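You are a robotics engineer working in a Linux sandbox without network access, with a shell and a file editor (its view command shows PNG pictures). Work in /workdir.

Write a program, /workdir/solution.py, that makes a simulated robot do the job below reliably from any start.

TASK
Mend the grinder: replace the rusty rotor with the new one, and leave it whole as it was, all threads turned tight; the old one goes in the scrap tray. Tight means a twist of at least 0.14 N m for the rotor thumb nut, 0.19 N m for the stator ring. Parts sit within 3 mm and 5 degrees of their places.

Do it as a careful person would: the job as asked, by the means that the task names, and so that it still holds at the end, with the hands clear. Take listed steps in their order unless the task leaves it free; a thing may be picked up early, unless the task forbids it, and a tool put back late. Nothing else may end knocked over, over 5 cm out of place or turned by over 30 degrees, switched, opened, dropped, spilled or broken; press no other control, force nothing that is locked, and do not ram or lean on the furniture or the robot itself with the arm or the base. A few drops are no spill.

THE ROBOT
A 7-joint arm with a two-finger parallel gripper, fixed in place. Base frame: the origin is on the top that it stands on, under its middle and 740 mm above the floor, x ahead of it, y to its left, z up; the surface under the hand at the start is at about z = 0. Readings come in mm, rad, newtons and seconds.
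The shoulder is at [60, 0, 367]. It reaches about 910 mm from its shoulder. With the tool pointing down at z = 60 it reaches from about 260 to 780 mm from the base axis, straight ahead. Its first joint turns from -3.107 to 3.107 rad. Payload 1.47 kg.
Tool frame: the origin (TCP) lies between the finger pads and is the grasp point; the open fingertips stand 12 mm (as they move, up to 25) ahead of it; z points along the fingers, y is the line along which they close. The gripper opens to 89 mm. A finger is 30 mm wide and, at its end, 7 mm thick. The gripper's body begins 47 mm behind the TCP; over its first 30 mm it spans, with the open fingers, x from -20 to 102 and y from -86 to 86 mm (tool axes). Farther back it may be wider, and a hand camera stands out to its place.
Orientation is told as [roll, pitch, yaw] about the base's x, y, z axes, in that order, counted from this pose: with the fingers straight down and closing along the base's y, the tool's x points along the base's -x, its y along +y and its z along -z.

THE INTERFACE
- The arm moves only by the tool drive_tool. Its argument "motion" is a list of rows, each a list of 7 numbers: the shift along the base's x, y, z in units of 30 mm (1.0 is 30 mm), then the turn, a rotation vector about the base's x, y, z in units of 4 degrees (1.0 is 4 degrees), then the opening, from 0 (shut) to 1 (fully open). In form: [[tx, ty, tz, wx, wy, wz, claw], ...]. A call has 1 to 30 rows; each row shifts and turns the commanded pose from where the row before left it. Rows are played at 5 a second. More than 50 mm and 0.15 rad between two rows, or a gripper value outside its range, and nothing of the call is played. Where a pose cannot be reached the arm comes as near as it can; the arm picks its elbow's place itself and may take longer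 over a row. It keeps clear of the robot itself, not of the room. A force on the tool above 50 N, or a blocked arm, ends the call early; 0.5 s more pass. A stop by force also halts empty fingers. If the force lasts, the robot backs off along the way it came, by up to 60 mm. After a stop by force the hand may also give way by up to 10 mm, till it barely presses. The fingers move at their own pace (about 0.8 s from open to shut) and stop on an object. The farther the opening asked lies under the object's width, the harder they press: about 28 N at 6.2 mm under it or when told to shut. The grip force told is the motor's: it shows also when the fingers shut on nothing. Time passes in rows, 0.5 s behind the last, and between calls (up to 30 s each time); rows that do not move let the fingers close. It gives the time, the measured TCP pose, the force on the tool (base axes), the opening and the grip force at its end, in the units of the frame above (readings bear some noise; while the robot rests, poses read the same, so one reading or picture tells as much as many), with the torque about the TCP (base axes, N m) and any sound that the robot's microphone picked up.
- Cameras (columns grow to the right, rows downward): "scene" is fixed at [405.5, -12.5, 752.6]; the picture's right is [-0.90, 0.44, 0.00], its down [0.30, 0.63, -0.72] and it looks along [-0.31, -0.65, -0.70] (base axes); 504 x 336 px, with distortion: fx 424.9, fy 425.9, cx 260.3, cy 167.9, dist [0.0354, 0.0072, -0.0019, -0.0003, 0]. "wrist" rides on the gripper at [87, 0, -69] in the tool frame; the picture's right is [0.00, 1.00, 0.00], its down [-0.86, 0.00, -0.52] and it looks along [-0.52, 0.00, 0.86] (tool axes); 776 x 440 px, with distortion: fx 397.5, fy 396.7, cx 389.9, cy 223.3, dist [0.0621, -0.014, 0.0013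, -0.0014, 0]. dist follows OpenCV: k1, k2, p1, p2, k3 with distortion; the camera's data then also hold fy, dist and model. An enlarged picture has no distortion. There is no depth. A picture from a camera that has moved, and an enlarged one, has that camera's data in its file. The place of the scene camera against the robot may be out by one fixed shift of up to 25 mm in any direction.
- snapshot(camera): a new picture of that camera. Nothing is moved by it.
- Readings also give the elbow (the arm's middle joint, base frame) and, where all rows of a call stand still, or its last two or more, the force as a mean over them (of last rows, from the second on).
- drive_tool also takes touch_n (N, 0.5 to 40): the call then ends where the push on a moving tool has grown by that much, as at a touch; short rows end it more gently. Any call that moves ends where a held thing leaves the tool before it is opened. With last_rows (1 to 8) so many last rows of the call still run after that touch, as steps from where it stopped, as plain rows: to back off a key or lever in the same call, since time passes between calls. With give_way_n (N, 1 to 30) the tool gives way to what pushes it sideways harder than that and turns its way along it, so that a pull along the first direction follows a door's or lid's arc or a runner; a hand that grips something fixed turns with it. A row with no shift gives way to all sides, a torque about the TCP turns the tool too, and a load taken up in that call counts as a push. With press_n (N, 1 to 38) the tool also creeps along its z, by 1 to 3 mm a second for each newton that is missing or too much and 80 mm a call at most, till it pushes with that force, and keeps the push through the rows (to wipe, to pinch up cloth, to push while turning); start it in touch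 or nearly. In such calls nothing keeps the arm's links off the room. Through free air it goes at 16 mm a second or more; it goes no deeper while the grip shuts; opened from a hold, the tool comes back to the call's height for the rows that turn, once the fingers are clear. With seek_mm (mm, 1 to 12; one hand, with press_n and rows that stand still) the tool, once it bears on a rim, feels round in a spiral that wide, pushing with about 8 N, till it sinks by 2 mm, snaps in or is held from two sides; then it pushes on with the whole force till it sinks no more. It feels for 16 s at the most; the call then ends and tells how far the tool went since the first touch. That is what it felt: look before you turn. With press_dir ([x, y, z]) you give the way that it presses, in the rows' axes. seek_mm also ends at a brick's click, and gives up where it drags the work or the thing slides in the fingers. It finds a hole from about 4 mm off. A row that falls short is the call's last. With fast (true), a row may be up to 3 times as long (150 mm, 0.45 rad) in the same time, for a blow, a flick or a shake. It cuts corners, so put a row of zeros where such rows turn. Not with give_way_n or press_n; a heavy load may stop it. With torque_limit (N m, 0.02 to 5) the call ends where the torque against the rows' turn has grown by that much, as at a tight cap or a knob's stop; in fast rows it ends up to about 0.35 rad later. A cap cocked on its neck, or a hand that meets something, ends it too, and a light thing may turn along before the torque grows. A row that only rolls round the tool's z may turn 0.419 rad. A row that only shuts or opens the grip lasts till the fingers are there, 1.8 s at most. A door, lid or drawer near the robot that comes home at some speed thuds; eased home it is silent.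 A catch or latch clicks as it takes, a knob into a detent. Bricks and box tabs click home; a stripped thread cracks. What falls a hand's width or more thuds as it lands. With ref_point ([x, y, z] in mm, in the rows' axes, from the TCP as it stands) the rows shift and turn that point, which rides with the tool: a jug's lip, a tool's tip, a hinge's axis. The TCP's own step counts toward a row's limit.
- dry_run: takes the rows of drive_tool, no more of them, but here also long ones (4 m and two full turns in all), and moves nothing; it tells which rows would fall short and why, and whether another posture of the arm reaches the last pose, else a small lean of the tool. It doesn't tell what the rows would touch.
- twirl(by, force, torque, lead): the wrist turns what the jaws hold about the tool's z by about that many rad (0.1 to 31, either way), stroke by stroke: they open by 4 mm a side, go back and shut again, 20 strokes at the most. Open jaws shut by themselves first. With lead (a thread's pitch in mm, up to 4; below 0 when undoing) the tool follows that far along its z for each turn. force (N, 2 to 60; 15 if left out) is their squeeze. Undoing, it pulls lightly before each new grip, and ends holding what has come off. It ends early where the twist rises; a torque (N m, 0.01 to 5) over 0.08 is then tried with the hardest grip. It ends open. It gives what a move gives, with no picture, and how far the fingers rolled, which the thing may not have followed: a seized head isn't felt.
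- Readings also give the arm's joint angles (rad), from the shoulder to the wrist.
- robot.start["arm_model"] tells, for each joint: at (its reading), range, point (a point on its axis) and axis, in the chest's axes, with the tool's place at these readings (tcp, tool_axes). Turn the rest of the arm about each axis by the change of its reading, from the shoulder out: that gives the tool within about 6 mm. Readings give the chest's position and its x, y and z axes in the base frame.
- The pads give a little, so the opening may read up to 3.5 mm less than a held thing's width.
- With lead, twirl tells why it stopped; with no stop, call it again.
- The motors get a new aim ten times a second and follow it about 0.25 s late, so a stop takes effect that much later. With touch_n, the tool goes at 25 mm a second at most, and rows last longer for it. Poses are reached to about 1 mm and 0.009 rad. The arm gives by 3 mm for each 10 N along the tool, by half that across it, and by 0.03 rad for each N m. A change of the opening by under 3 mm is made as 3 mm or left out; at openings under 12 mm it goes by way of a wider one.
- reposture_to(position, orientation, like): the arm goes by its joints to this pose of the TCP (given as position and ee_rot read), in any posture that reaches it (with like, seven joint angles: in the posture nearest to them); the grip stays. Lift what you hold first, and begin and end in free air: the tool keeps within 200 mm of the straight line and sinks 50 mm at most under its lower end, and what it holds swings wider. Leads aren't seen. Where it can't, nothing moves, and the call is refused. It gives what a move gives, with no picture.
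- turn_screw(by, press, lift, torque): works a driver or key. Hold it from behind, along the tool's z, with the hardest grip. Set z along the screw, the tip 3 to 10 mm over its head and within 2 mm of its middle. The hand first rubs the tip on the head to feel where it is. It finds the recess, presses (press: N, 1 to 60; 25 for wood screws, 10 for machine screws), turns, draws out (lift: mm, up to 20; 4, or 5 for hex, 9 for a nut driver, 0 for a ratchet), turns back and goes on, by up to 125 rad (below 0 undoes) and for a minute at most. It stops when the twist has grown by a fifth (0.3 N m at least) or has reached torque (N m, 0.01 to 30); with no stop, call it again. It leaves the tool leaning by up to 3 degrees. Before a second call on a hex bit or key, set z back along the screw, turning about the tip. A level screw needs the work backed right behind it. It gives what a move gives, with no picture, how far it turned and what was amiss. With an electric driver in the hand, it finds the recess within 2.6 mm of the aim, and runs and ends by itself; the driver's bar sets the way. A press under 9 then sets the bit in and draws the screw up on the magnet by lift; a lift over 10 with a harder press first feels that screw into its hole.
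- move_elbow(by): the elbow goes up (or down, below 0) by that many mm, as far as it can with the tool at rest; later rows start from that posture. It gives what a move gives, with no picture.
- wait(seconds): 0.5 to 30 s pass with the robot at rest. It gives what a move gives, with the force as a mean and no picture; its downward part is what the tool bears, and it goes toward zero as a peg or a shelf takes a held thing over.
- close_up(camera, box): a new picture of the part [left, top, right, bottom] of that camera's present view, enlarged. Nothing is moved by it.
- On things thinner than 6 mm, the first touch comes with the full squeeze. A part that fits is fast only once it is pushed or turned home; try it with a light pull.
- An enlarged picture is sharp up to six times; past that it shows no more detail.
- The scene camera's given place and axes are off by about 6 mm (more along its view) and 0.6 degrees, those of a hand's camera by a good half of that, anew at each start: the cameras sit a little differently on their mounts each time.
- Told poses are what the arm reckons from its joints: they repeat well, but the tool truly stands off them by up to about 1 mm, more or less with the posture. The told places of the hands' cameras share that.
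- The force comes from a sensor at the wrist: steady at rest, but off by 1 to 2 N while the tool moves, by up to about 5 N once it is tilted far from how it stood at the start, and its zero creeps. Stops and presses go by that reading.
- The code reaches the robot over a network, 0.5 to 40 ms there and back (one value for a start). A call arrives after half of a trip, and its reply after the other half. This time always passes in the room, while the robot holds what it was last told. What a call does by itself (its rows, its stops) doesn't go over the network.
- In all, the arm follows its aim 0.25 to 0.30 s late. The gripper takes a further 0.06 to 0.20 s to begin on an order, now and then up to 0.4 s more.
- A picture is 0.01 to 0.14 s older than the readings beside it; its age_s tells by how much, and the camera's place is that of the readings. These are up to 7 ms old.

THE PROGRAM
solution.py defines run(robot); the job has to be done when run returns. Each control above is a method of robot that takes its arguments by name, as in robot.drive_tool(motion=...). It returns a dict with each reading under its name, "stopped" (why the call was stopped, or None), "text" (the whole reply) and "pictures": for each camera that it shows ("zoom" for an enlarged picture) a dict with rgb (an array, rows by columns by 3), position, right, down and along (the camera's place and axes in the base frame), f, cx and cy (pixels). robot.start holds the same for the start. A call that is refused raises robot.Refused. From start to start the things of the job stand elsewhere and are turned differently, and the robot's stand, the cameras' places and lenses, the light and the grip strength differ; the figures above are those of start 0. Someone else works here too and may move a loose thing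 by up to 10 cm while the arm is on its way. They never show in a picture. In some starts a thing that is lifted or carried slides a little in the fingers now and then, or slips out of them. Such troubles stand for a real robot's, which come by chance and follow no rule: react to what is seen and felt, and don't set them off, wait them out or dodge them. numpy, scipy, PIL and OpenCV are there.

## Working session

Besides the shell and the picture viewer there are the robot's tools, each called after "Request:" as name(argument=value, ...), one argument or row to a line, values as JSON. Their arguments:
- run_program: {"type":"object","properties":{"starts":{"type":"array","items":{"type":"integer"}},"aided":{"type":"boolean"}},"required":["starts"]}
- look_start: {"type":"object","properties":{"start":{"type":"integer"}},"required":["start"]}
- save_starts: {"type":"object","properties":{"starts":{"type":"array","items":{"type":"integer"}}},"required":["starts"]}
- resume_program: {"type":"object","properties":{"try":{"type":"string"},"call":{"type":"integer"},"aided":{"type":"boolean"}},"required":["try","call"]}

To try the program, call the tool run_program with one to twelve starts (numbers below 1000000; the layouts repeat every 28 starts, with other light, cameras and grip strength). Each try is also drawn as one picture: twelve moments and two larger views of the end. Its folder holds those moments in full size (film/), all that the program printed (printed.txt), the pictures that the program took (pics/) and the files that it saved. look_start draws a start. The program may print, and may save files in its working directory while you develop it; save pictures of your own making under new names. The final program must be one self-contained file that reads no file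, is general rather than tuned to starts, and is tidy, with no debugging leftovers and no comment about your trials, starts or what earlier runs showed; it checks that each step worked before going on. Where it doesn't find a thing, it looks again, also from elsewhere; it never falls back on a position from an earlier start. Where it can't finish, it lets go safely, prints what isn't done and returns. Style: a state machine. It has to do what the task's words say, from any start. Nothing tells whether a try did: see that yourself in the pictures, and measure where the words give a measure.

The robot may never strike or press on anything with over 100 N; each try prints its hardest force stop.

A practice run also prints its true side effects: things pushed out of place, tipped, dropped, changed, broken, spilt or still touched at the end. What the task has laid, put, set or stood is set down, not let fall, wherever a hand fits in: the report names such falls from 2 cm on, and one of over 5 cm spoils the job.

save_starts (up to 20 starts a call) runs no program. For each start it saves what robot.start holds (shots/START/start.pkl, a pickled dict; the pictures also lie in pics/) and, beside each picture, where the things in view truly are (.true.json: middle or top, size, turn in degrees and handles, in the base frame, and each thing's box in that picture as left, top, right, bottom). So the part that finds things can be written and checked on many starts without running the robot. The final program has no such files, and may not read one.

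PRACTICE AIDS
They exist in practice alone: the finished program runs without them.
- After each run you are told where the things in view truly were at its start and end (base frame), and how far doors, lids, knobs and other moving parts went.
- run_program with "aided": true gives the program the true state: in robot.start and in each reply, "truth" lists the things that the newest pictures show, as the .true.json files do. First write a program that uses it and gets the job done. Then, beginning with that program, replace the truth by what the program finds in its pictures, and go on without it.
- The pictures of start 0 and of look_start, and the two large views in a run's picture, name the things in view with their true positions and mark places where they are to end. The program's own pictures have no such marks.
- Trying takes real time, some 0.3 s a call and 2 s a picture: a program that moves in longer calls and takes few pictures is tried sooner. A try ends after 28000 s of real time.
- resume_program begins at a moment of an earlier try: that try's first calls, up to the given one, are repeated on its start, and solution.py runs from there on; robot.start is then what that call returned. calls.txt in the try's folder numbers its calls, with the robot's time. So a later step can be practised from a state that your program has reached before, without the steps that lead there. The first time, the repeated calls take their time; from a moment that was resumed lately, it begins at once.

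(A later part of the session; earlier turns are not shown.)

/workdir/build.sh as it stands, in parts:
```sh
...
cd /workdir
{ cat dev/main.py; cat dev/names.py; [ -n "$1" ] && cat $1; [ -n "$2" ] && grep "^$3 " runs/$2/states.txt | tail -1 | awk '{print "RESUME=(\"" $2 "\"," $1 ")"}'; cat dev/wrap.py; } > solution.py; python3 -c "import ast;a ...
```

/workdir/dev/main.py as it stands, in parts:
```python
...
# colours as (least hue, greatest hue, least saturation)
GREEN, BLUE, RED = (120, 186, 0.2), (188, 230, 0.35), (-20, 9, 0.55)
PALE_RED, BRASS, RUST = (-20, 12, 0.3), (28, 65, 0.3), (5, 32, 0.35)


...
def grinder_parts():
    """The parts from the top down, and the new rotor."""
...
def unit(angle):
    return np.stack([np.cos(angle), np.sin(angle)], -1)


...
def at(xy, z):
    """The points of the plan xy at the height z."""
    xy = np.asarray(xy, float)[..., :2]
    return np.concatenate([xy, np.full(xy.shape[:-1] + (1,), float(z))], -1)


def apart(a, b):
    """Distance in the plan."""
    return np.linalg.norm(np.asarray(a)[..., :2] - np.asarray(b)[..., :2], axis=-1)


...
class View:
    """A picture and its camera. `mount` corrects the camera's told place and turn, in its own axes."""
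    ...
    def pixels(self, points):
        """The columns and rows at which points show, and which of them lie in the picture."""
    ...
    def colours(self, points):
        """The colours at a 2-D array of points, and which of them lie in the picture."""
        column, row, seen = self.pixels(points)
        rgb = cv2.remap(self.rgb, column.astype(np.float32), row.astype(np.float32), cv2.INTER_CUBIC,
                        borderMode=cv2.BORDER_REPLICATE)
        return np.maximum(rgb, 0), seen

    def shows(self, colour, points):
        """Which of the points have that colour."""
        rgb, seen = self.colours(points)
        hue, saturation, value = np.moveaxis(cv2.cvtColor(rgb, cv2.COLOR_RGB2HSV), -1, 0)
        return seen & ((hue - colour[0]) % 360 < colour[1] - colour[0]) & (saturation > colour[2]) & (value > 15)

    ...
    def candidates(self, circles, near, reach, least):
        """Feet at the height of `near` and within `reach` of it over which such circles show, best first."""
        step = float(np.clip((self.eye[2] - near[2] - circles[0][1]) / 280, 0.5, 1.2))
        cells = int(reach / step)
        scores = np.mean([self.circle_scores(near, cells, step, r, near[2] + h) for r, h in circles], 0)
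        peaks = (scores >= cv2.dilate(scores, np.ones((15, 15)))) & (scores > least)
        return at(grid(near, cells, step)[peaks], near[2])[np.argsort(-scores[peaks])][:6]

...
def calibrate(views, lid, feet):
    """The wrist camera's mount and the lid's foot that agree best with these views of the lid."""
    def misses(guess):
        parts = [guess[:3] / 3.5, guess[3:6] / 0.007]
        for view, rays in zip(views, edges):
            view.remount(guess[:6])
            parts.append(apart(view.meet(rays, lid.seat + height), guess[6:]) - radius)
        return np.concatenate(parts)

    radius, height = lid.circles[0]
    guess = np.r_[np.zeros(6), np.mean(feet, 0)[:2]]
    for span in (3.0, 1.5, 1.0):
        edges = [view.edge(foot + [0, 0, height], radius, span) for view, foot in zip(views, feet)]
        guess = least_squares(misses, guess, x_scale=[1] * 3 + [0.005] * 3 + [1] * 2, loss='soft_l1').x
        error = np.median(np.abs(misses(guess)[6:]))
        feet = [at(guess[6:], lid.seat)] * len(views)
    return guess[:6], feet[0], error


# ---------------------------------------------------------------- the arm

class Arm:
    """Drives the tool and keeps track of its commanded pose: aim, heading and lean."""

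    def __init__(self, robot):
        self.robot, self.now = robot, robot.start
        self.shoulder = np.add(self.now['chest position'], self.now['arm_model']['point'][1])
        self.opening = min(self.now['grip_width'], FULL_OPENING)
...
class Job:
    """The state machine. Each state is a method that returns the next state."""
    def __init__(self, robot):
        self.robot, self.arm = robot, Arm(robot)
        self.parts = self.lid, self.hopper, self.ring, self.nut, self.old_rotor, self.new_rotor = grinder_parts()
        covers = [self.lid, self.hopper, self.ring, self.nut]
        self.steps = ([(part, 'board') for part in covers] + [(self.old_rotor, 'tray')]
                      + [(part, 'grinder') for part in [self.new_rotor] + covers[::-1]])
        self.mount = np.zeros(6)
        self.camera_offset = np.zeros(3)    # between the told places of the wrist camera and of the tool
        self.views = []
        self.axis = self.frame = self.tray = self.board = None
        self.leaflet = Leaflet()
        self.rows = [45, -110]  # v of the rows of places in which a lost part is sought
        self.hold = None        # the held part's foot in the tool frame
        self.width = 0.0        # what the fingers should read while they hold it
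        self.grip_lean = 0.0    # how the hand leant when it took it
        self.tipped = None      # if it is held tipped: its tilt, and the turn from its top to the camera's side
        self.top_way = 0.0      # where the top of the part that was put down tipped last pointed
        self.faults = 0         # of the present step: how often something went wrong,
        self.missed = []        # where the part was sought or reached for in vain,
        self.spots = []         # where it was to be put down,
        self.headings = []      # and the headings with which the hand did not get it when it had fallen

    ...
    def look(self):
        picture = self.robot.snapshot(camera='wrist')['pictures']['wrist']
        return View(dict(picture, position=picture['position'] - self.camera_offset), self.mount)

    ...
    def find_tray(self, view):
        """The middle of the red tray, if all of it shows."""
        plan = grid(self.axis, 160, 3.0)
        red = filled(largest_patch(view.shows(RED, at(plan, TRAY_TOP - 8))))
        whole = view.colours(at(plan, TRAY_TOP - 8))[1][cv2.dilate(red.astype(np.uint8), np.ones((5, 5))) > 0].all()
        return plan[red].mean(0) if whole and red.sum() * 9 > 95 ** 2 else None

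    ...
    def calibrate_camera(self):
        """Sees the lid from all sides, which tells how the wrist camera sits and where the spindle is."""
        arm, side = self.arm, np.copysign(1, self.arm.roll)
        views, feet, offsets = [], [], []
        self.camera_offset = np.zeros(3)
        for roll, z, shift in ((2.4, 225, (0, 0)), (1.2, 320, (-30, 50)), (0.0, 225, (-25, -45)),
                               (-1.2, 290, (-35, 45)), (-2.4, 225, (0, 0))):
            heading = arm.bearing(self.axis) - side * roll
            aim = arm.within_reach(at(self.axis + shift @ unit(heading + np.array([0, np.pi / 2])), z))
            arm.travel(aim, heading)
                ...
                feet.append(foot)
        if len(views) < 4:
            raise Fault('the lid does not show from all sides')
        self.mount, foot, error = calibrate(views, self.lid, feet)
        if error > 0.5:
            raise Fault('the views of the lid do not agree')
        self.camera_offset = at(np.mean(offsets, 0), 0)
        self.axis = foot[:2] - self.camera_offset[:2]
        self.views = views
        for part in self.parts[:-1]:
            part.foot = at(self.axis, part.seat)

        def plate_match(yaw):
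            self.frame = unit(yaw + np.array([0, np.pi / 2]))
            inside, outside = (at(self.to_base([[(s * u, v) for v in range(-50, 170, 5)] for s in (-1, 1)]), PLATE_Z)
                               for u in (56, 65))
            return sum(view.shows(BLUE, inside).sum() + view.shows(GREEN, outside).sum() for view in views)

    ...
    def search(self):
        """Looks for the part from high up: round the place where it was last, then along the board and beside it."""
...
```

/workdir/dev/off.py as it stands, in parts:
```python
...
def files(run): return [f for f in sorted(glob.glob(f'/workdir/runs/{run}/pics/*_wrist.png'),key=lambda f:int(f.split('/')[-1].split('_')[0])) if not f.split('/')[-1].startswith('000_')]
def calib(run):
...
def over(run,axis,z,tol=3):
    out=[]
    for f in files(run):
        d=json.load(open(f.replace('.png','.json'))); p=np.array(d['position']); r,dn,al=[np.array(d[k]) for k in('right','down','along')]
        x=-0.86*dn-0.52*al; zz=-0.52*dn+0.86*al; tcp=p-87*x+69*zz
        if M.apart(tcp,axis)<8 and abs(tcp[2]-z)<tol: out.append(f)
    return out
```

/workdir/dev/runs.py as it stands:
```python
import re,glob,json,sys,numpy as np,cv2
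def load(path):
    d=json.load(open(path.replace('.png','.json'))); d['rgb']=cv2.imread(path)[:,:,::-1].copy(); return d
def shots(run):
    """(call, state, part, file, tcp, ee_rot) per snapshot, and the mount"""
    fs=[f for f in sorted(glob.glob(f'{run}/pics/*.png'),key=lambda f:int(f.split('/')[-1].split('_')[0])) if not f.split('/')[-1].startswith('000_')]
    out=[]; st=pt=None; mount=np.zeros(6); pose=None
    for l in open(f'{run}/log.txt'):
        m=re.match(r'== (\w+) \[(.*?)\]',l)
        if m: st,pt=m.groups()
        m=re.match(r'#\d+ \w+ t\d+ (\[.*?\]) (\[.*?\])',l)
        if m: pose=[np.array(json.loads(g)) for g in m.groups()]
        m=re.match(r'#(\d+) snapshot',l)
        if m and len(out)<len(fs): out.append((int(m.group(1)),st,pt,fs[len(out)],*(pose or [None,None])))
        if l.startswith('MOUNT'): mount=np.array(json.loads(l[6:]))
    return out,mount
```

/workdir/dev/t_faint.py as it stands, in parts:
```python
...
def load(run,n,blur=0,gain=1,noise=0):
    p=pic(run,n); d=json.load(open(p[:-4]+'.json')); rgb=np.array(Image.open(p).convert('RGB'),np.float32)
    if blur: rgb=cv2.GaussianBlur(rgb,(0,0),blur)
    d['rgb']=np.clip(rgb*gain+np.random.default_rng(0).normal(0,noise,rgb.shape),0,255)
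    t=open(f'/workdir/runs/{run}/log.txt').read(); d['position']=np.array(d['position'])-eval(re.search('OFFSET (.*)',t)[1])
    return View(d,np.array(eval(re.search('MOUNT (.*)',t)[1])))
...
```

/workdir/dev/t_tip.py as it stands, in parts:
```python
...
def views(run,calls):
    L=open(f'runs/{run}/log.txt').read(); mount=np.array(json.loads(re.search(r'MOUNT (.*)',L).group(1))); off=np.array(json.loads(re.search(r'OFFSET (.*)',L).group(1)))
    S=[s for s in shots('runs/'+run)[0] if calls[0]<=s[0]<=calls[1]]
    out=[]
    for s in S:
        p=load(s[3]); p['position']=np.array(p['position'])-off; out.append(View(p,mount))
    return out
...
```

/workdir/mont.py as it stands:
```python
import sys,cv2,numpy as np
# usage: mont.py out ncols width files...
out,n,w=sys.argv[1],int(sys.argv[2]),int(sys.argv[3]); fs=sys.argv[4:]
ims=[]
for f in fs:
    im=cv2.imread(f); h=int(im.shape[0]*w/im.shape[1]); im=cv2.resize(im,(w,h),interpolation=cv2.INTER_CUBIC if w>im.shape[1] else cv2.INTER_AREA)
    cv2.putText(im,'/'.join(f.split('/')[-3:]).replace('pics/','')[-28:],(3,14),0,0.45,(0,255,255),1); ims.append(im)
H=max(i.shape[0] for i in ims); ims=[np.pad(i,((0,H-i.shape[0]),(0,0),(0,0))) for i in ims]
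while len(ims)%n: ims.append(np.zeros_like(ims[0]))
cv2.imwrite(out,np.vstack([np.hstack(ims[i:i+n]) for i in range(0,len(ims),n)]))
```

```bash
cd /workdir/dev && nproc && cat > t_col.py <<'EOF'
from off import *
import pickle,os
from multiprocessing import Pool
parts=M.grinder_parts(); lid,hop,ring,nut,old,new=parts
ways=M.unit(np.arange(36)*np.pi/18)[:,None]
def one(run):
  try:
    mount,axis,err=calib(run); fs=files(run); out={'run':run,'mount':mount,'axis':axis}
    whites=[]
    for f in fs[:7]:
        v=M.View(load(f),mount); c=v.candidates(lid.circles,M.at(axis,152),4,0.5)
        if len(c): whites.append(np.median(v.colours(M.at(axis+ways*np.array([[20],[25]]),161))[0].reshape(-1,3),0))
    out['white']=np.array(whites)
    for name,p in (('nut',nut),('old',old)):
        L=[]
        for f in over(run,axis,p.seat+p.viewed_from,1.6):
            v=M.View(load(f),mount); r,h=p.circles[0]
            L.append((f,v.colours(M.at(axis+ways*r*np.array([[0.6],[0.8]]),p.seat+h))[0].reshape(-1,3)))
        out[name]=L
    return out
  except Exception as e: return None
if __name__=='__main__':
    runs={}
    for d in sorted(glob.glob('/workdir/runs/*_start*')):
        r=os.path.basename(d); n=len(files(r))
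        if n>=35: runs[r.split('start')[1]]=r
    with Pool(4) as P: res=[r for r in P.map(one,list(runs.values())) if r]
    pickle.dump(res,open('/tmp/col.pkl','wb')); print(len(runs),len(res))
EOF
time python3 t_col.py && python3 - <<'EOF'
import pickle,numpy as np,cv2
res=pickle.load(open('/tmp/col.pkl','rb'))
def hsv(x): return np.median(cv2.cvtColor(x[None].astype(np.float32),cv2.COLOR_RGB2HSV)[0],0)
rows=[]
for r in res:
    if not len(r['white']) or not r['old'] or not r['nut']: continue
    w=np.median(r['white'],0); g=w.mean()/w
    spread=np.ptp(r['white'][:,0]/r['white'][:,2])
    rows.append((r['run'],w,spread,hsv(r['old'][0][1]),hsv(r['old'][0][1]*g),hsv(r['nut'][0][1]),hsv(r['nut'][0][1]*g)))
rows.sort(key=lambda x:x[3][1])
for x in rows[:12]+rows[-5:]: print(x[0],x[1].round(),'%.2f'%x[2],*[y.round(2)[:2] for y in x[3:]])
print(len(rows))
for k,n in ((3,'rust'),(4,'rust wb'),(5,'nut'),(6,'nut wb')):
    a=np.array([x[k] for x in rows]); print(n,'hue',np.percentile(a[:,0],[0,5,50,95,100]).round(1),'sat',np.percentile(a[:,1],[0,5,50,95,100]).round(2),'val',np.percentile(a[:,2],[0,50,100]).round())
w=np.array([x[1] for x in rows]); print('r/g',np.percentile(w[:,0]/w[:,1],[0,5,50,95,100]).round(2),'b/g',np.percentile(w[:,2]/w[:,1],[0,5,50,95,100]).round(2),'max',np.percentile(w.max(1),[0,5,50,95,100]))
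EOF
```

```text
2
139 137
066_start340 [164. 199. 218.] 0.01 [22.14  0.27] [17.94  0.45] [55.93  0.43] [39.25  0.57]
066_start345 [173. 205. 215.] 0.01 [25.45  0.34] [19.01  0.47] [53.86  0.48] [39.69  0.58]
041_start108 [172. 179. 188.] 0.00 [15.78  0.41] [16.97  0.46] [40.81  0.51] [38.68  0.55]
062_start632 [184. 193. 195.] 0.01 [19.78  0.44] [18.32  0.47] [42.84  0.54] [39.39  0.57]
051_start302 [162. 166. 171.] 0.00 [17.62  0.44] [17.96  0.47] [39.71  0.58] [38.47  0.6 ]
021_start2 [203. 207. 209.] 0.00 [18.23  0.44] [18.17  0.46] [40.66  0.54] [39.63  0.56]
063_start643 [191. 192. 195.] 0.01 [17.75  0.44] [18.19  0.46] [39.39  0.56] [39.09  0.57]
062_start631 [182. 184. 186.] 0.01 [17.43  0.45] [17.65  0.46] [39.61  0.56] [39.24  0.57]
050_start237 [176. 177. 181.] 0.01 [16.8   0.45] [17.73  0.47] [39.34  0.55] [39.62  0.56]
061_start621 [186. 188. 188.] 0.01 [18.65  0.45] [18.35  0.46] [40.22  0.57] [39.58  0.57]
037_start23 [168. 174. 176.] 0.01 [19.24  0.45] [18.55  0.48] [41.16  0.57] [39.06  0.59]
041_start105 [173. 172. 175.] 0.01 [16.52  0.46] [17.63  0.46] [38.22  0.59] [38.9  0.6]
050_start239 [203. 188. 181.] 0.01 [17.63  0.55] [18.92  0.5 ] [34.46  0.64] [38.46  0.6 ]
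058_start316 [157. 149. 141.] 0.02 [18.98  0.55] [18.95  0.5 ] [36.38  0.66] [38.77  0.62]
051_start306 [199. 186. 176.] 0.02 [18.31  0.56] [18.5  0.5] [35.58  0.64] [38.82  0.59]
063_start638 [170. 160. 149.] 0.00 [19.5   0.58] [19.52  0.51] [36.35  0.66] [39.03  0.61]
057_start24 [133. 125. 119.] 0.01 [18.76  0.58] [19.2   0.53] [35.89  0.66] [38.6   0.62]
135
rust hue [15.8 16.9 18.5 20.3 25.4] sat [0.27 0.45 0.5  0.55 0.58] val [ 60.  83. 103.]
rust wb hue [17.  17.8 18.6 19.3 19.8] sat [0.45 0.46 0.48 0.5  0.53] val [ 57.  81. 101.]
nut hue [34.5 35.7 38.  40.7 55.9] sat [0.43 0.56 0.6  0.64 0.66] val [ 75. 102. 153.]
nut wb hue [38.1 38.5 39.1 39.7 40.5] sat [0.55 0.56 0.59 0.61 0.63] val [ 73. 101. 157.]
r/g [0.83 0.98 1.02 1.06 1.08] b/g [0.93 0.95 0.98 1.02 1.1 ] max [132.88441467 163.28702545 185.09832764 210.18366699 225.75158691]
numpy/_core/fromnumeric.py:3860: RuntimeWarning: Mean of empty slice.
  return _methods._mean(a, axis=axis, dtype=dtype,
numpy/_core/_methods.py:144: RuntimeWarning: invalid value encountered in scalar divide
  ret = ret.dtype.type(ret / rcount)

real	0m48.613s
user	1m30.939s
sys	0m3.560s
```

```bash
cd /workdir && python3 mont.py /tmp/m.png 4 480 runs/066_start340/pics/000_{wrist,scene}.png runs/066_start345/pics/000_{wrist,scene}.png runs/041_start108/pics/000_{wrist,scene}.png runs/057_start24/pics/000_{wrist,scene}.png runs/058_start312/pics/000_{wrist,scene}.png runs/058_start317/pics/000_{wrist,scene}.png runs/061_start620/pics/000_{wrist,scene}.png runs/061_start625/pics/000_{wrist,scene}.png; ls shots | wc -l
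```

```text
109
```

View /tmp/m.png

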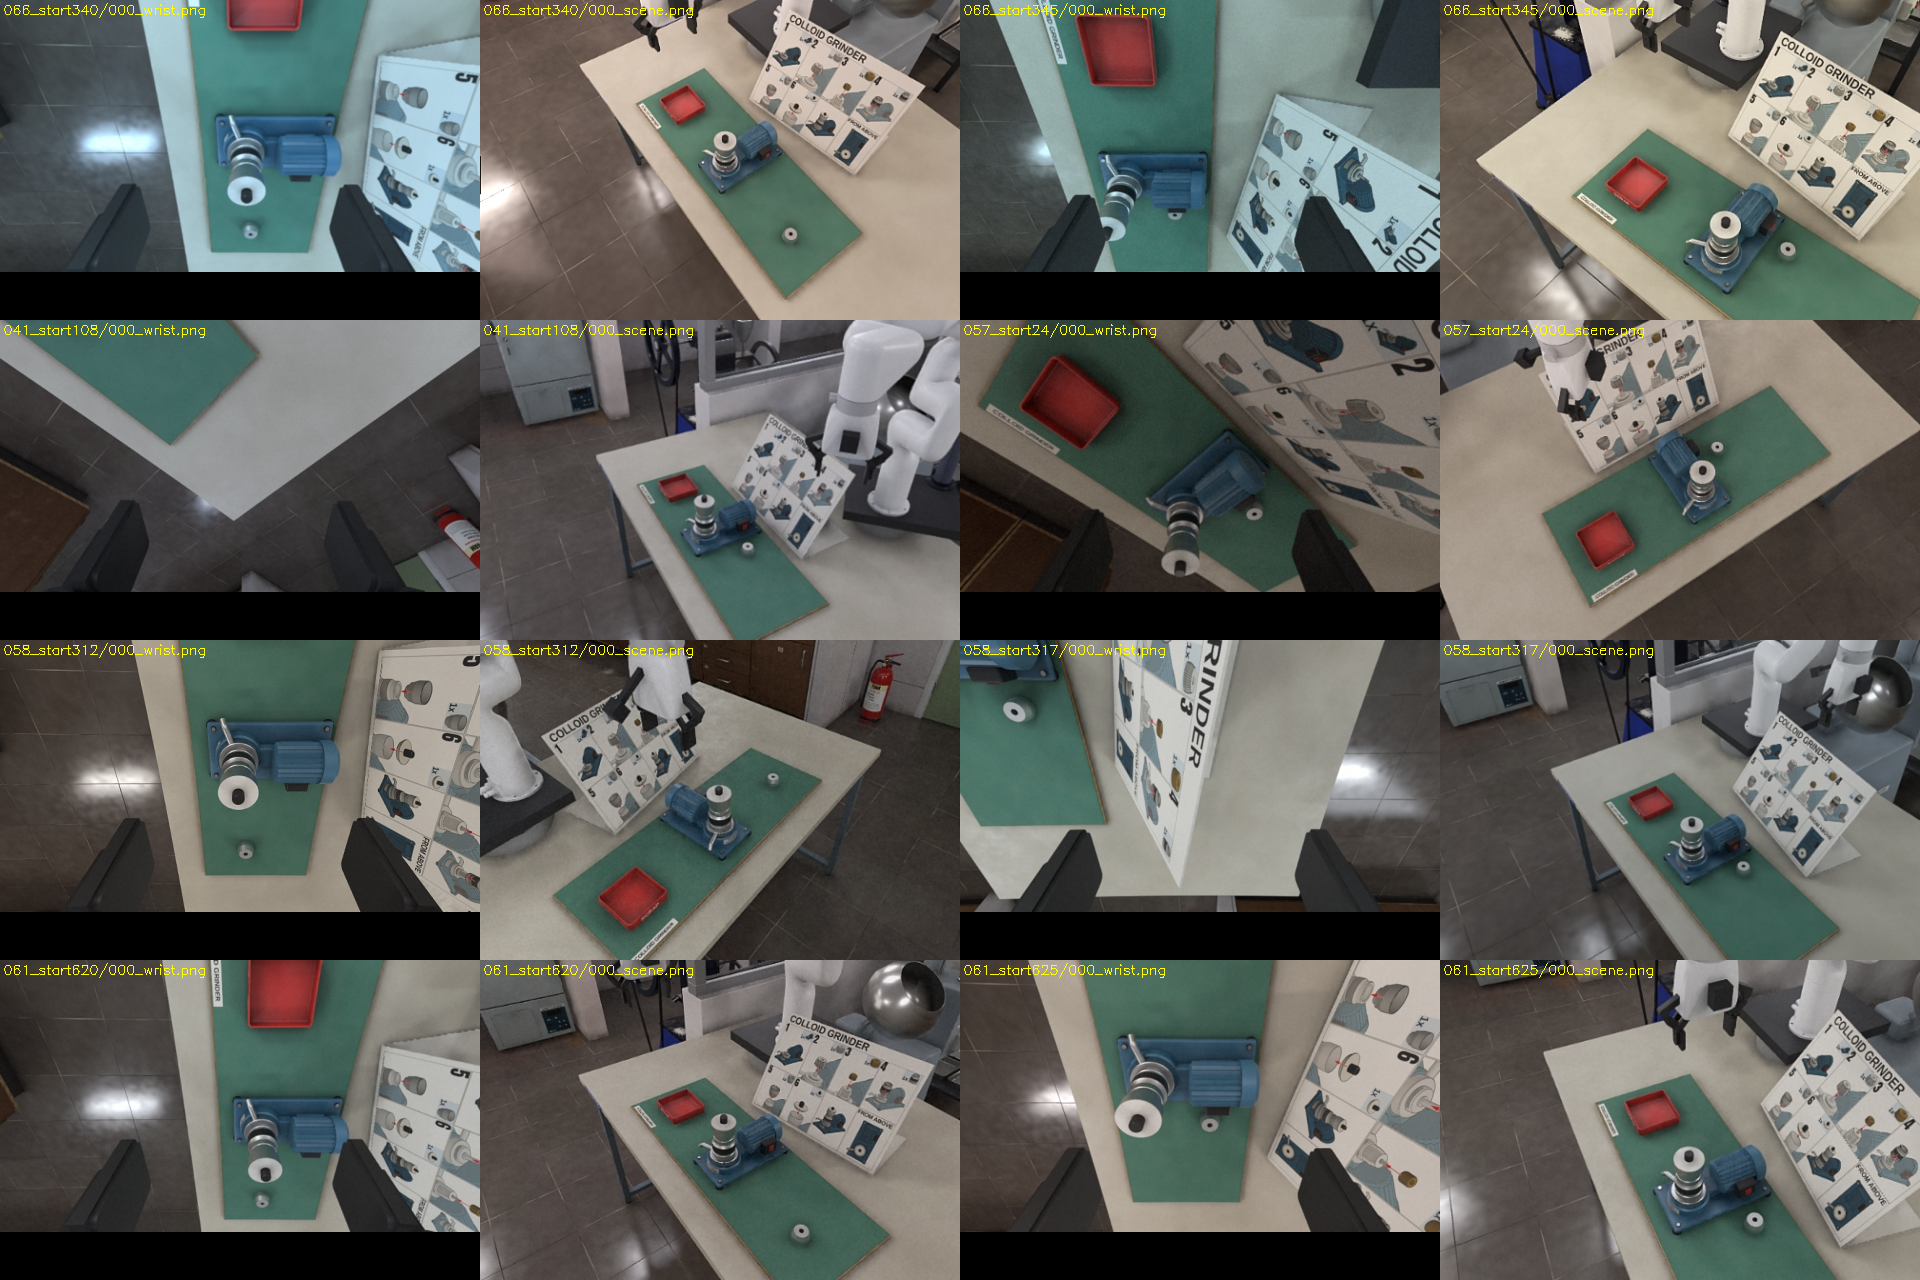

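```bash
cd /workdir && python3 - <<'EOF'
s=open('dev/main.py').read()
s=s.replace('''    return guess[:6], feet[0], error

''','''    return guess[:6], feet[0], error


def white_balance(views, lid, foot):
    """The gains of red, green and blue with which the white lid shows no tint in these views."""
    radius, height = lid.circles[0]
    face = at(foot[:2] + unit(np.arange(36) * np.pi / 18)[:, None] * radius * [[0.7], [0.85]], foot[2] + height)
    white = np.median([view.colours(face)[0] for view in views], (0, 1, 2))
    return white.mean() / white

''',1)
s=s.replace('''        self.mount = np.zeros(6)
        self.camera_offset''','''        self.mount, self.gains = np.zeros(6), np.ones(3)
        self.camera_offset''',1)
s=s.replace('''        return View(dict(picture, position=picture['position'] - self.camera_offset), self.mount)''','''        rgb, position = picture['rgb'] * self.gains, picture['position'] - self.camera_offset
        return View(dict(picture, rgb=rgb, position=position), self.mount)''',1)
s=s.replace('''"""Sees the lid from all sides, which tells how the wrist camera sits and where the spindle is."""''','''"""Sees the lid from all sides, which tells where the spindle is and how the wrist camera sits and tints."""''',1)
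s=s.replace('''        self.camera_offset = np.zeros(3)
        for roll, z''','''        self.camera_offset, self.gains = np.zeros(3), np.ones(3)
        for roll, z''',1)
s=s.replace('''        self.views = views
        for part in self.parts[:-1]:''','''        self.views, self.gains = views, white_balance(views, self.lid, foot)
        for view in views:
            view.rgb *= self.gains
        for part in self.parts[:-1]:''',1)
open('dev/main.py','w').write(s)
EOF
diff dev/main_v9.py dev/main.py; cat > dev/t_col2.py <<'EOF'
from off import *
import pickle
from multiprocessing import Pool
parts=M.grinder_parts(); lid=parts[0]
def hsv(x): 
    h=cv2.cvtColor(x.reshape(1,-1,3).astype(np.float32),cv2.COLOR_RGB2HSV)[0]; h[:,0]=(h[:,0]+60)%360-60; return h
def one(r):
    run,mount,axis=r['run'],r['mount'],r['axis']
    if not len(r['white']): return None
    w=np.median(r['white'],0); g=w.mean()/w
    fs=files(run)[1:9]; views=[M.View(load(f),mount) for f in fs]
    for v in views: v.rgb*=g
    def base(uv,yaw): return axis+np.asarray(uv,float)@M.unit(yaw+np.array([0,np.pi/2]))
    def pm(yaw):
        i,o=(M.at(base([[(s*u,v) for v in range(-50,170,5)] for s in(-1,1)],yaw),22) for u in(56,65))
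        return sum(v.shows(M.BLUE,i).sum()+v.shows(M.GREEN,o).sum() for v in views[:5])
    yaw=max(np.radians(np.arange(0,360,45)),key=pm)
    out={'run':run}
    def samp(uv,z):
        P=M.at(base(uv,yaw),z)[None]; L=[]
        for v in views:
            c,seen=v.colours(P); col,row,_=v.pixels(P); seen&=row<250
            L.append(c[seen])
        return hsv(np.vstack(L)) if sum(map(len,L))>5 else None
    out['board']=samp([(s*u,v) for s in(-1,1) for u in range(100,200,10) for v in range(-80,160,20)],9)
    out['plate']=samp([(s*54,v) for s in(-1,1) for v in range(-40,60,4)],22)
    out['table']=samp([(u,v) for u in range(-200,200,20) for v in(-110,-120)],0)
    out['trayfloor']=samp([(-270+u,25+v) for u in range(-30,31,10) for v in range(-30,31,10)],13)
    out['traywall']=samp([(-270+u,25+v) for t in range(-40,41,10) for u,v in((t,55),(t,-55),(55,t),(-55,t))],30)
    return out
if __name__=='__main__':
    with Pool(2) as P: res=[r for r in P.map(one,pickle.load(open('/tmp/col.pkl','rb'))) if r]
    for k in('board','plate','table','trayfloor','traywall'):
        for q in(15,50,85):
            a=np.array([np.percentile(r[k],q,axis=0) for r in res if r[k] is not None]); 
            print('%-9s q%d n%d'%(k,q,len(a)),'hue',np.percentile(a[:,0],[0,3,50,97,100]).round(),'sat',np.percentile(a[:,1],[0,3,50,97,100]).round(2))
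        print('   340/345',[np.median(r[k],0).round(2) for r in res if r['run'][-3:] in('340','345') and r[k] is not None])
EOF
cd dev && time python3 t_col2.py
```

```text
435a436,443
> def white_balance(views, lid, foot):
>     """The gains of red, green and blue with which the white lid shows no tint in these views."""
>     radius, height = lid.circles[0]
>     face = at(foot[:2] + unit(np.arange(36) * np.pi / 18)[:, None] * radius * [[0.7], [0.85]], foot[2] + height)
>     white = np.median([view.colours(face)[0] for view in views], (0, 1, 2))
>     return white.mean() / white
> 
> 
612c620
<         self.mount = np.zeros(6)
---
>         self.mount, self.gains = np.zeros(6), np.ones(3)
807c815,816
<         return View(dict(picture, position=picture['position'] - self.camera_offset), self.mount)
---
>         rgb, position = picture['rgb'] * self.gains, picture['position'] - self.camera_offset
>         return View(dict(picture, rgb=rgb, position=position), self.mount)
939c948
<         """Sees the lid from all sides, which tells how the wrist camera sits and where the spindle is."""
---
>         """Sees the lid from all sides, which tells where the spindle is and how the wrist camera sits and tints."""
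942c951
<         self.camera_offset = np.zeros(3)
---
>         self.camera_offset, self.gains = np.zeros(3), np.ones(3)
961c970,972
<         self.views = views
---
>         self.views, self.gains = views, white_balance(views, self.lid, foot)
>         for view in views:
>             view.rgb *= self.gains
board     q15 n137 hue [154. 155. 158. 162. 163.] sat [0.24 0.26 0.3  0.31 0.32]
board     q50 n137 hue [157. 158. 161. 163. 164.] sat [0.32 0.32 0.33 0.34 0.34]
board     q85 n137 hue [159. 160. 163. 166. 167.] sat [0.33 0.33 0.34 0.36 0.37]
   340/345 [array([161.22,   0.33, 118.93], dtype=float32), array([159.16,   0.33, 110.39], dtype=float32)]
plate     q15 n137 hue [ 13.  30. 103. 186. 205.] sat [0.01 0.01 0.01 0.03 0.07]
plate     q50 n137 hue [205. 205. 206. 207. 208.] sat [0.4  0.41 0.42 0.44 0.45]
plate     q85 n137 hue [207. 207. 209. 222. 238.] sat [0.46 0.47 0.49 0.5  0.51]
   340/345 [array([205.97,   0.44, 114.41], dtype=float32), array([204.73,   0.43, 104.08], dtype=float32)]
table     q15 n137 hue [28. 30. 36. 40. 41.] sat [0.05 0.05 0.07 0.09 0.1 ]
table     q50 n137 hue [35. 37. 40. 44. 45.] sat [0.05 0.06 0.08 0.1  0.11]
table     q85 n137 hue [39. 41. 45. 50. 54.] sat [0.06 0.07 0.09 0.11 0.12]
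   340/345 [array([4.2010e+01, 7.0000e-02, 1.7444e+02], dtype=float32), array([4.4130e+01, 8.0000e-02, 1.7315e+02], dtype=float32)]
trayfloor q15 n137 hue [-3. -2. -1. -0.  0.] sat [0.5  0.51 0.53 0.55 0.64]
trayfloor q50 n137 hue [-2. -1. -1.  0.  1.] sat [0.54 0.55 0.56 0.58 0.69]
trayfloor q85 n137 hue [-1. -1.  0.  1.  2.] sat [0.57 0.58 0.6  0.62 0.72]
   340/345 [array([ -0.38,   0.54, 184.79], dtype=float32), array([ -0.4 ,   0.56, 157.46], dtype=float32)]
traywall  q15 n137 hue [-0. -0.  1.  2.  2.] sat [0.23 0.37 0.53 0.6  0.65]
traywall  q50 n137 hue [1. 1. 2. 3. 3.] sat [0.57 0.61 0.66 0.72 0.75]
traywall  q85 n137 hue [ 2.  2.  3.  6. 21.] sat [0.7  0.71 0.73 0.77 0.79]
   340/345 [array([  1.49,   0.6 , 163.62], dtype=float32), array([  2.44,   0.61, 129.54], dtype=float32)]
real	0m10.083s
user	0m17.870s
sys	0m0.847s
```

```bash
cd /workdir/dev && cat > t_col3.py <<'EOF'
from off import *
import pickle,types
from multiprocessing import Pool
parts=M.grinder_parts(); lid=parts[0]
OPTS={'old':(False,(-20,9,0.55)),'wb55':(True,(-20,9,0.55)),'wb45':(True,(-15,10,0.45)),'wb38':(True,(-15,10,0.38)),'wb30':(True,(-15,10,0.3))}
def one(r):
    run,mount,axis=r['run'],r['mount'],r['axis']
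    if not len(r['white']): return None
    w=np.median(r['white'],0); g=w.mean()/w
    fs=files(run); views=[M.View(load(f),mount) for f in fs[1:6]]
    for v in views: v.rgb*=g
    def base(uv,yaw): return axis+np.asarray(uv,float)@M.unit(yaw+np.array([0,np.pi/2]))
    def pm(yaw):
        i,o=(M.at(base([[(s*u,v) for v in range(-50,170,5)] for s in(-1,1)],yaw),22) for u in(56,65))
        return sum(v.shows(M.BLUE,i).sum()+v.shows(M.GREEN,o).sum() for v in views[:5])
    yaw=max(np.radians(np.arange(0,360,45)),key=pm); tray=base((-270,25),yaw)
    errs={}
    for b in(0.35,0.28):
        M.BLUE=(188,230,b); errs[b]=max(np.arange(-12,13),key=lambda d:pm(yaw+np.radians(d)))
    job=types.SimpleNamespace(axis=axis); out={k:[] for k in OPTS}
    for n,f in enumerate(fs[:30]):
        p=load(f)
        if n<6 or p['position'][2]<300: continue
        for k,(wb,red) in OPTS.items():
            M.RED=red; v=M.View(dict(p,rgb=p['rgb']*(g if wb else 1)),mount); t=M.Job.find_tray(job,v)
            out[k].append((f[14:-10],np.nan if t is None else M.apart(t,tray)))
    return out,errs
if __name__=='__main__':
    with Pool(2) as P: res=[r for r in P.map(one,pickle.load(open('/tmp/col.pkl','rb'))) if r]
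    for k in OPTS:
        L=[x for r,_ in res for x in r[k]]; e=np.array([x[1] for x in L]); ok=~np.isnan(e)
        print(k,len(e),'found',ok.sum(),np.percentile(e[ok],[50,90,99,100]).round(1),[(a,round(b)) for a,b in L if b>12][:8])
    for b in(0.35,0.28): print(b,np.unique([e[b] for _,e in res],return_counts=True))
EOF
time python3 t_col3.py
```

```text
old 863 found 357 [ 1.1  4.5 17.  20. ] [('057_start4/pics/062', 15), ('055_start0/pics/069', 20), ('049_start232/pics/222', 20), ('051_start305/pics/058', 17), ('051_start309/pics/215', 15), ('058_start312/pics/077', 13), ('058_start320/pics/055', 17), ('063_start641/pics/059', 19)]
wb55 863 found 359 [ 1.1  4.5 16.  19.6] [('057_start4/pics/062', 15), ('055_start0/pics/069', 20), ('049_start232/pics/222', 19), ('051_start305/pics/058', 17), ('051_start309/pics/215', 15), ('058_start312/pics/077', 13), ('058_start320/pics/055', 17), ('065_start329/pics/125', 12)]
wb45 863 found 370 [ 1.3  5.2 17.8 23.5] [('057_start4/pics/062', 15), ('055_start0/pics/058', 23), ('049_start232/pics/222', 20), ('050_start249/pics/059', 20), ('051_start305/pics/058', 18), ('051_start309/pics/215', 15), ('058_start312/pics/077', 13), ('058_start320/pics/055', 17)]
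wb38 863 found 370 [ 1.2  4.7 17.9 23.4] [('057_start4/pics/062', 15), ('055_start0/pics/058', 23), ('049_start232/pics/222', 20), ('050_start249/pics/059', 20), ('051_start305/pics/058', 17), ('051_start309/pics/215', 15), ('058_start312/pics/077', 12), ('058_start320/pics/055', 18)]
wb30 863 found 370 [ 1.4  4.6 18.6 22.7] [('057_start4/pics/062', 16), ('055_start0/pics/058', 23), ('038_start25/pics/093', 21), ('049_start232/pics/222', 20), ('050_start249/pics/059', 20), ('051_start305/pics/058', 18), ('051_start309/pics/215', 15), ('058_start320/pics/055', 18)]
0.35 (array([-2, -1,  0,  1]), array([ 3, 39, 90,  5]))
0.28 (array([-2, -1,  0,  1]), array([ 3, 64, 68,  2]))
real	1m54.101s
user	2m58.199s
sys	0m26.053s
```

```bash
cd /workdir && python3 - <<'EOF'
s=open('dev/main.py').read()
s=s.replace('''GREEN, BLUE, RED = (120, 186, 0.2), (188, 230, 0.35), (-20, 9, 0.55)
PALE_RED, BRASS, RUST = (-20, 12, 0.3), (28, 65, 0.3), (5, 32, 0.35)
''','''GREEN, BLUE, RED = (120, 186, 0.2), (188, 230, 0.32), (-15, 10, 0.32)
BRASS, RUST = (29, 60, 0.3), (7, 29, 0.28)
''',1)
s=s.replace('PALE_RED','RED')
open('dev/main.py','w').write(s)
EOF
grep -n "RED\b" dev/main.py | cut -c1-140; sed -i 's/PALE_RED/RED/g' dev/x_*.py
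cat > dev/t_cam.py <<'EOF'
import glob,cv2,numpy as np,re,sys
F={}
for f in glob.glob('/workdir/runs/*/pics/000_wrist.png')+glob.glob('/workdir/shots/*/pics/000_wrist.png'):
    m=re.search(r'start(\d+)/|shots/(\d+)/',f)
    if m and (not 'runs' in f or len(glob.glob(f[:-13]+'00[1-3]_scene.png'))): F[int(m[1] or m[2])]=f
rows=[]
for s,f in sorted(F.items()):
    im=cv2.imread(f)[:,:,::-1].astype(np.float32)
    fin=np.vstack([im[385:425,140:190].reshape(-1,3),im[385:425,600:650].reshape(-1,3)]); c=np.median(fin,0); c=fin[np.abs(fin.sum(1)-c.sum())<20].mean(0)
    g=im.mean(2); hp=g-cv2.GaussianBlur(g,(0,0),2); noise=1.48*np.median(np.abs(hp))
    g1=np.hypot(*np.gradient(cv2.GaussianBlur(g,(0,0),0.6))); g2=np.hypot(*np.gradient(cv2.GaussianBlur(g,(0,0),2.0))); k=g2>np.percentile(g2,99); sharp=np.percentile(g1[k]/g2[k],90)
    rows.append((s,c[0]/c[1],c[2]/c[1],c.mean(),g.mean(),np.percentile(g,97),noise,sharp))
a=np.array(rows); print(len(a))
for k,n in enumerate('r/g b/g finger mean p97 noise sharp'.split(),1):
    o=np.argsort(a[:,k]); print('%-7s'%n,'med %.2f'%np.median(a[:,k]),'low',' '.join('%d:%.2f'%(a[i,0],a[i,k]) for i in o[:6]),' high',' '.join('%d:%.2f'%(a[i,0],a[i,k]) for i in o[-6:]))
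EOF
python3 dev/t_cam.py
```

```text
34:GREEN, BLUE, RED = (120, 186, 0.2), (188, 230, 0.32), (-15, 10, 0.32)
666:        return 'tray' if self.floor_shows(view, RED, part.foot, part.radius + np.array([4, 8])) else 'board'
840:        red = filled(largest_patch(view.shows(RED, at(plan, TRAY_TOP - 8))))
1312:        if not self.may_lower(self.look(), RED, foot, (35, 45)) or abs(self.lower(aim[2])) > 8:
204
r/g     med 1.05 low 340:0.81 345:0.82 108:0.96 509:0.96 508:0.97 236:0.97  high 529:1.13 107:1.13 623:1.14 239:1.14 300:1.15 579:1.25
b/g     med 0.97 low 579:0.82 552:0.91 638:0.91 527:0.91 549:0.92 512:0.92  high 8:1.04 25:1.04 513:1.05 345:1.06 108:1.08 340:1.12
finger  med 32.93 low 24:19.17 530:20.08 23:20.63 568:21.13 327:21.61 19:21.65  high 9:46.02 557:46.25 513:47.40 567:48.20 340:51.73 573:53.33
mean    med 93.14 low 347:64.09 539:65.49 316:66.88 626:66.95 24:67.21 543:67.77  high 100:127.58 573:129.05 616:130.29 246:135.34 12:137.21 502:138.30
p97     med 174.67 low 24:122.00 626:130.33 316:140.00 18:141.33 535:141.67 512:143.33  high 557:216.33 513:220.67 341:226.33 567:241.00 502:245.00 573:254.00
noise   med 1.51 low 307:0.77 521:0.86 347:0.89 12:0.89 618:0.89 21:0.90  high 231:2.87 508:2.88 309:2.93 26:2.97 576:3.06 520:3.20
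sharp   med 2.28 low 342:1.80 25:1.87 526:1.88 101:1.90 238:1.90 11:1.90  high 306:2.71 524:2.71 21:2.76 312:2.76 316:2.83 579:2.83
```

Request:
save_starts(
  starts=[1012,1017,1040,1045,1068,1073,1096,1101,1124,1129,1152,1157,1180,1185,1208,1213,1236,1241,1264,1269],
)

```text
shots/1012: start.pkl, pics/000_scene.true.json, pics/000_wrist.true.json
shots/1017: start.pkl, pics/000_scene.true.json, pics/000_wrist.true.json
shots/1040: start.pkl, pics/000_scene.true.json, pics/000_wrist.true.json
shots/1045: start.pkl, pics/000_scene.true.json, pics/000_wrist.true.json
shots/1068: start.pkl, pics/000_scene.true.json, pics/000_wrist.true.json
shots/1073: start.pkl, pics/000_scene.true.json, pics/000_wrist.true.json
shots/1096: start.pkl, pics/000_scene.true.json, pics/000_wrist.true.json
shots/1101: start.pkl, pics/000_scene.true.json, pics/000_wrist.true.json
shots/1124: start.pkl, pics/000_scene.true.json, pics/000_wrist.true.json
shots/1129: start.pkl, pics/000_scene.true.json, pics/000_wrist.true.json
shots/1152: start.pkl, pics/000_scene.true.json, pics/000_wrist.true.json
shots/1157: start.pkl, pics/000_scene.true.json, pics/000_wrist.true.json
shots/1180: start.pkl, pics/000_scene.true.json, pics/000_wrist.true.json
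shots/1185: start.pkl, pics/000_scene.true.json, pics/000_wrist.true.json
shots/1208: start.pkl, pics/000_scene.true.json, pics/000_wrist.true.json
shots/1213: start.pkl, pics/000_scene.true.json, pics/000_wrist.true.json
shots/1236: start.pkl, pics/000_scene.true.json, pics/000_wrist.true.json
shots/1241: start.pkl, pics/000_scene.true.json, pics/000_wrist.true.json
shots/1264: start.pkl, pics/000_scene.true.json, pics/000_wrist.true.json
shots/1269: start.pkl, pics/000_scene.true.json, pics/000_wrist.true.json
```

Request:
save_starts(
  starts=[2000,2001,2002,2003,2004,2005,2006,2007,2008,2009,2010,2011,2012,2013,2014,2015,2016,2017,2018,2019],
)

```text
shots/2000: start.pkl, pics/000_scene.true.json, pics/000_wrist.true.json
shots/2001: start.pkl, pics/000_scene.true.json, pics/000_wrist.true.json
shots/2002: start.pkl, pics/000_scene.true.json, pics/000_wrist.true.json
shots/2003: start.pkl, pics/000_scene.true.json, pics/000_wrist.true.json
shots/2004: start.pkl, pics/000_scene.true.json, pics/000_wrist.true.json
shots/2005: start.pkl, pics/000_scene.true.json, pics/000_wrist.true.json
shots/2006: start.pkl, pics/000_scene.true.json, pics/000_wrist.true.json
shots/2007: start.pkl, pics/000_scene.true.json, pics/000_wrist.true.json
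shots/2008: start.pkl, pics/000_scene.true.json, pics/000_wrist.true.json
shots/2009: start.pkl, pics/000_scene.true.json, pics/000_wrist.true.json
shots/2010: start.pkl, pics/000_scene.true.json, pics/000_wrist.true.json
shots/2011: start.pkl, pics/000_scene.true.json, pics/000_wrist.true.json
shots/2012: start.pkl, pics/000_scene.true.json, pics/000_wrist.true.json
shots/2013: start.pkl, pics/000_scene.true.json, pics/000_wrist.true.json
shots/2014: start.pkl, pics/000_scene.true.json, pics/000_wrist.true.json
shots/2015: start.pkl, pics/000_scene.true.json, pics/000_wrist.true.json
shots/2016: start.pkl, pics/000_scene.true.json, pics/000_wrist.true.json
shots/2017: start.pkl, pics/000_scene.true.json, pics/000_wrist.true.json
shots/2018: start.pkl, pics/000_scene.true.json, pics/000_wrist.true.json
shots/2019: start.pkl, pics/000_scene.true.json, pics/000_wrist.true.json
```

Request:
save_starts(
  starts=[2020,2021,2022,2023,2024,2025,2026,2027,2028,2029,2030,2031,2032,2033,2034,2035,2036,2037,2038,2039],
)

```text
shots/2020: start.pkl, pics/000_scene.true.json, pics/000_wrist.true.json
shots/2021: start.pkl, pics/000_scene.true.json, pics/000_wrist.true.json
shots/2022: start.pkl, pics/000_scene.true.json, pics/000_wrist.true.json
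shots/2023: start.pkl, pics/000_scene.true.json, pics/000_wrist.true.json
shots/2024: start.pkl, pics/000_scene.true.json, pics/000_wrist.true.json
shots/2025: start.pkl, pics/000_scene.true.json, pics/000_wrist.true.json
shots/2026: start.pkl, pics/000_scene.true.json, pics/000_wrist.true.json
shots/2027: start.pkl, pics/000_scene.true.json, pics/000_wrist.true.json
shots/2028: start.pkl, pics/000_scene.true.json, pics/000_wrist.true.json
shots/2029: start.pkl, pics/000_scene.true.json, pics/000_wrist.true.json
shots/2030: start.pkl, pics/000_scene.true.json, pics/000_wrist.true.json
shots/2031: start.pkl, pics/000_scene.true.json, pics/000_wrist.true.json
shots/2032: start.pkl, pics/000_scene.true.json, pics/000_wrist.true.json
shots/2033: start.pkl, pics/000_scene.true.json, pics/000_wrist.true.json
shots/2034: start.pkl, pics/000_scene.true.json, pics/000_wrist.true.json
shots/2035: start.pkl, pics/000_scene.true.json, pics/000_wrist.true.json
shots/2036: start.pkl, pics/000_scene.true.json, pics/000_wrist.true.json
shots/2037: start.pkl, pics/000_scene.true.json, pics/000_wrist.true.json
shots/2038: start.pkl, pics/000_scene.true.json, pics/000_wrist.true.json
shots/2039: start.pkl, pics/000_scene.true.json, pics/000_wrist.true.json
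```

Request:
save_starts(
  starts=[2040,2041,2042,2043,2044,2045,2046,2047,2048,2049,2050,2051,2052,2053,2054,2055,2056,2057,2058,2059],
)

```text
shots/2040: start.pkl, pics/000_scene.true.json, pics/000_wrist.true.json
shots/2041: start.pkl, pics/000_scene.true.json, pics/000_wrist.true.json
shots/2042: start.pkl, pics/000_scene.true.json, pics/000_wrist.true.json
shots/2043: start.pkl, pics/000_scene.true.json, pics/000_wrist.true.json
shots/2044: start.pkl, pics/000_scene.true.json, pics/000_wrist.true.json
shots/2045: start.pkl, pics/000_scene.true.json, pics/000_wrist.true.json
shots/2046: start.pkl, pics/000_scene.true.json, pics/000_wrist.true.json
shots/2047: start.pkl, pics/000_scene.true.json, pics/000_wrist.true.json
shots/2048: start.pkl, pics/000_scene.true.json, pics/000_wrist.true.json
shots/2049: start.pkl, pics/000_scene.true.json, pics/000_wrist.true.json
shots/2050: start.pkl, pics/000_scene.true.json, pics/000_wrist.true.json
shots/2051: start.pkl, pics/000_scene.true.json, pics/000_wrist.true.json
shots/2052: start.pkl, pics/000_scene.true.json, pics/000_wrist.true.json
shots/2053: start.pkl, pics/000_scene.true.json, pics/000_wrist.true.json
shots/2054: start.pkl, pics/000_scene.true.json, pics/000_wrist.true.json
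shots/2055: start.pkl, pics/000_scene.true.json, pics/000_wrist.true.json
shots/2056: start.pkl, pics/000_scene.true.json, pics/000_wrist.true.json
shots/2057: start.pkl, pics/000_scene.true.json, pics/000_wrist.true.json
shots/2058: start.pkl, pics/000_scene.true.json, pics/000_wrist.true.json
shots/2059: start.pkl, pics/000_scene.true.json, pics/000_wrist.true.json
```

Request:
save_starts(
  starts=[2060,2061,2062,2063,2064,2065,2066,2067,2068,2069,2070,2071,2072,2073,2074,2075,2076,2077,2078,2079],
)

```text
shots/2060: start.pkl, pics/000_scene.true.json, pics/000_wrist.true.json
shots/2061: start.pkl, pics/000_scene.true.json, pics/000_wrist.true.json
shots/2062: start.pkl, pics/000_scene.true.json, pics/000_wrist.true.json
shots/2063: start.pkl, pics/000_scene.true.json, pics/000_wrist.true.json
shots/2064: start.pkl, pics/000_scene.true.json, pics/000_wrist.true.json
shots/2065: start.pkl, pics/000_scene.true.json, pics/000_wrist.true.json
shots/2066: start.pkl, pics/000_scene.true.json, pics/000_wrist.true.json
shots/2067: start.pkl, pics/000_scene.true.json, pics/000_wrist.true.json
shots/2068: start.pkl, pics/000_scene.true.json, pics/000_wrist.true.json
shots/2069: start.pkl, pics/000_scene.true.json, pics/000_wrist.true.json
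shots/2070: start.pkl, pics/000_scene.true.json, pics/000_wrist.true.json
shots/2071: start.pkl, pics/000_scene.true.json, pics/000_wrist.true.json
shots/2072: start.pkl, pics/000_scene.true.json, pics/000_wrist.true.json
shots/2073: start.pkl, pics/000_scene.true.json, pics/000_wrist.true.json
shots/2074: start.pkl, pics/000_scene.true.json, pics/000_wrist.true.json
shots/2075: start.pkl, pics/000_scene.true.json, pics/000_wrist.true.json
shots/2076: start.pkl, pics/000_scene.true.json, pics/000_wrist.true.json
shots/2077: start.pkl, pics/000_scene.true.json, pics/000_wrist.true.json
shots/2078: start.pkl, pics/000_scene.true.json, pics/000_wrist.true.json
shots/2079: start.pkl, pics/000_scene.true.json, pics/000_wrist.true.json
```

Request:
save_starts(
  starts=[2080,2081,2082,2083,2084,2085,2086,2087,2088,2089,2090,2091,2092,2093,2094,2095,2096,2097,2098,2099],
)

```text
shots/2080: start.pkl, pics/000_scene.true.json, pics/000_wrist.true.json
shots/2081: start.pkl, pics/000_scene.true.json, pics/000_wrist.true.json
shots/2082: start.pkl, pics/000_scene.true.json, pics/000_wrist.true.json
shots/2083: start.pkl, pics/000_scene.true.json, pics/000_wrist.true.json
shots/2084: start.pkl, pics/000_scene.true.json, pics/000_wrist.true.json
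shots/2085: start.pkl, pics/000_scene.true.json, pics/000_wrist.true.json
shots/2086: start.pkl, pics/000_scene.true.json, pics/000_wrist.true.json
shots/2087: start.pkl, pics/000_scene.true.json, pics/000_wrist.true.json
shots/2088: start.pkl, pics/000_scene.true.json, pics/000_wrist.true.json
shots/2089: start.pkl, pics/000_scene.true.json, pics/000_wrist.true.json
shots/2090: start.pkl, pics/000_scene.true.json, pics/000_wrist.true.json
shots/2091: start.pkl, pics/000_scene.true.json, pics/000_wrist.true.json
shots/2092: start.pkl, pics/000_scene.true.json, pics/000_wrist.true.json
shots/2093: start.pkl, pics/000_scene.true.json, pics/000_wrist.true.json
shots/2094: start.pkl, pics/000_scene.true.json, pics/000_wrist.true.json
shots/2095: start.pkl, pics/000_scene.true.json, pics/000_wrist.true.json
shots/2096: start.pkl, pics/000_scene.true.json, pics/000_wrist.true.json
shots/2097: start.pkl, pics/000_scene.true.json, pics/000_wrist.true.json
shots/2098: start.pkl, pics/000_scene.true.json, pics/000_wrist.true.json
shots/2099: start.pkl, pics/000_scene.true.json, pics/000_wrist.true.json
```

Request:
save_starts(
  starts=[2100,2101,2102,2103,2104,2105,2106,2107,2108,2109,2110,2111,2112,2113,2114,2115,2116,2117,2118,2119],
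)

```text
shots/2100: start.pkl, pics/000_scene.true.json, pics/000_wrist.true.json
shots/2101: start.pkl, pics/000_scene.true.json, pics/000_wrist.true.json
shots/2102: start.pkl, pics/000_scene.true.json, pics/000_wrist.true.json
shots/2103: start.pkl, pics/000_scene.true.json, pics/000_wrist.true.json
shots/2104: start.pkl, pics/000_scene.true.json, pics/000_wrist.true.json
shots/2105: start.pkl, pics/000_scene.true.json, pics/000_wrist.true.json
shots/2106: start.pkl, pics/000_scene.true.json, pics/000_wrist.true.json
shots/2107: start.pkl, pics/000_scene.true.json, pics/000_wrist.true.json
shots/2108: start.pkl, pics/000_scene.true.json, pics/000_wrist.true.json
shots/2109: start.pkl, pics/000_scene.true.json, pics/000_wrist.true.json
shots/2110: start.pkl, pics/000_scene.true.json, pics/000_wrist.true.json
shots/2111: start.pkl, pics/000_scene.true.json, pics/000_wrist.true.json
shots/2112: start.pkl, pics/000_scene.true.json, pics/000_wrist.true.json
shots/2113: start.pkl, pics/000_scene.true.json, pics/000_wrist.true.json
shots/2114: start.pkl, pics/000_scene.true.json, pics/000_wrist.true.json
shots/2115: start.pkl, pics/000_scene.true.json, pics/000_wrist.true.json
shots/2116: start.pkl, pics/000_scene.true.json, pics/000_wrist.true.json
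shots/2117: start.pkl, pics/000_scene.true.json, pics/000_wrist.true.json
shots/2118: start.pkl, pics/000_scene.true.json, pics/000_wrist.true.json
shots/2119: start.pkl, pics/000_scene.true.json, pics/000_wrist.true.json
```

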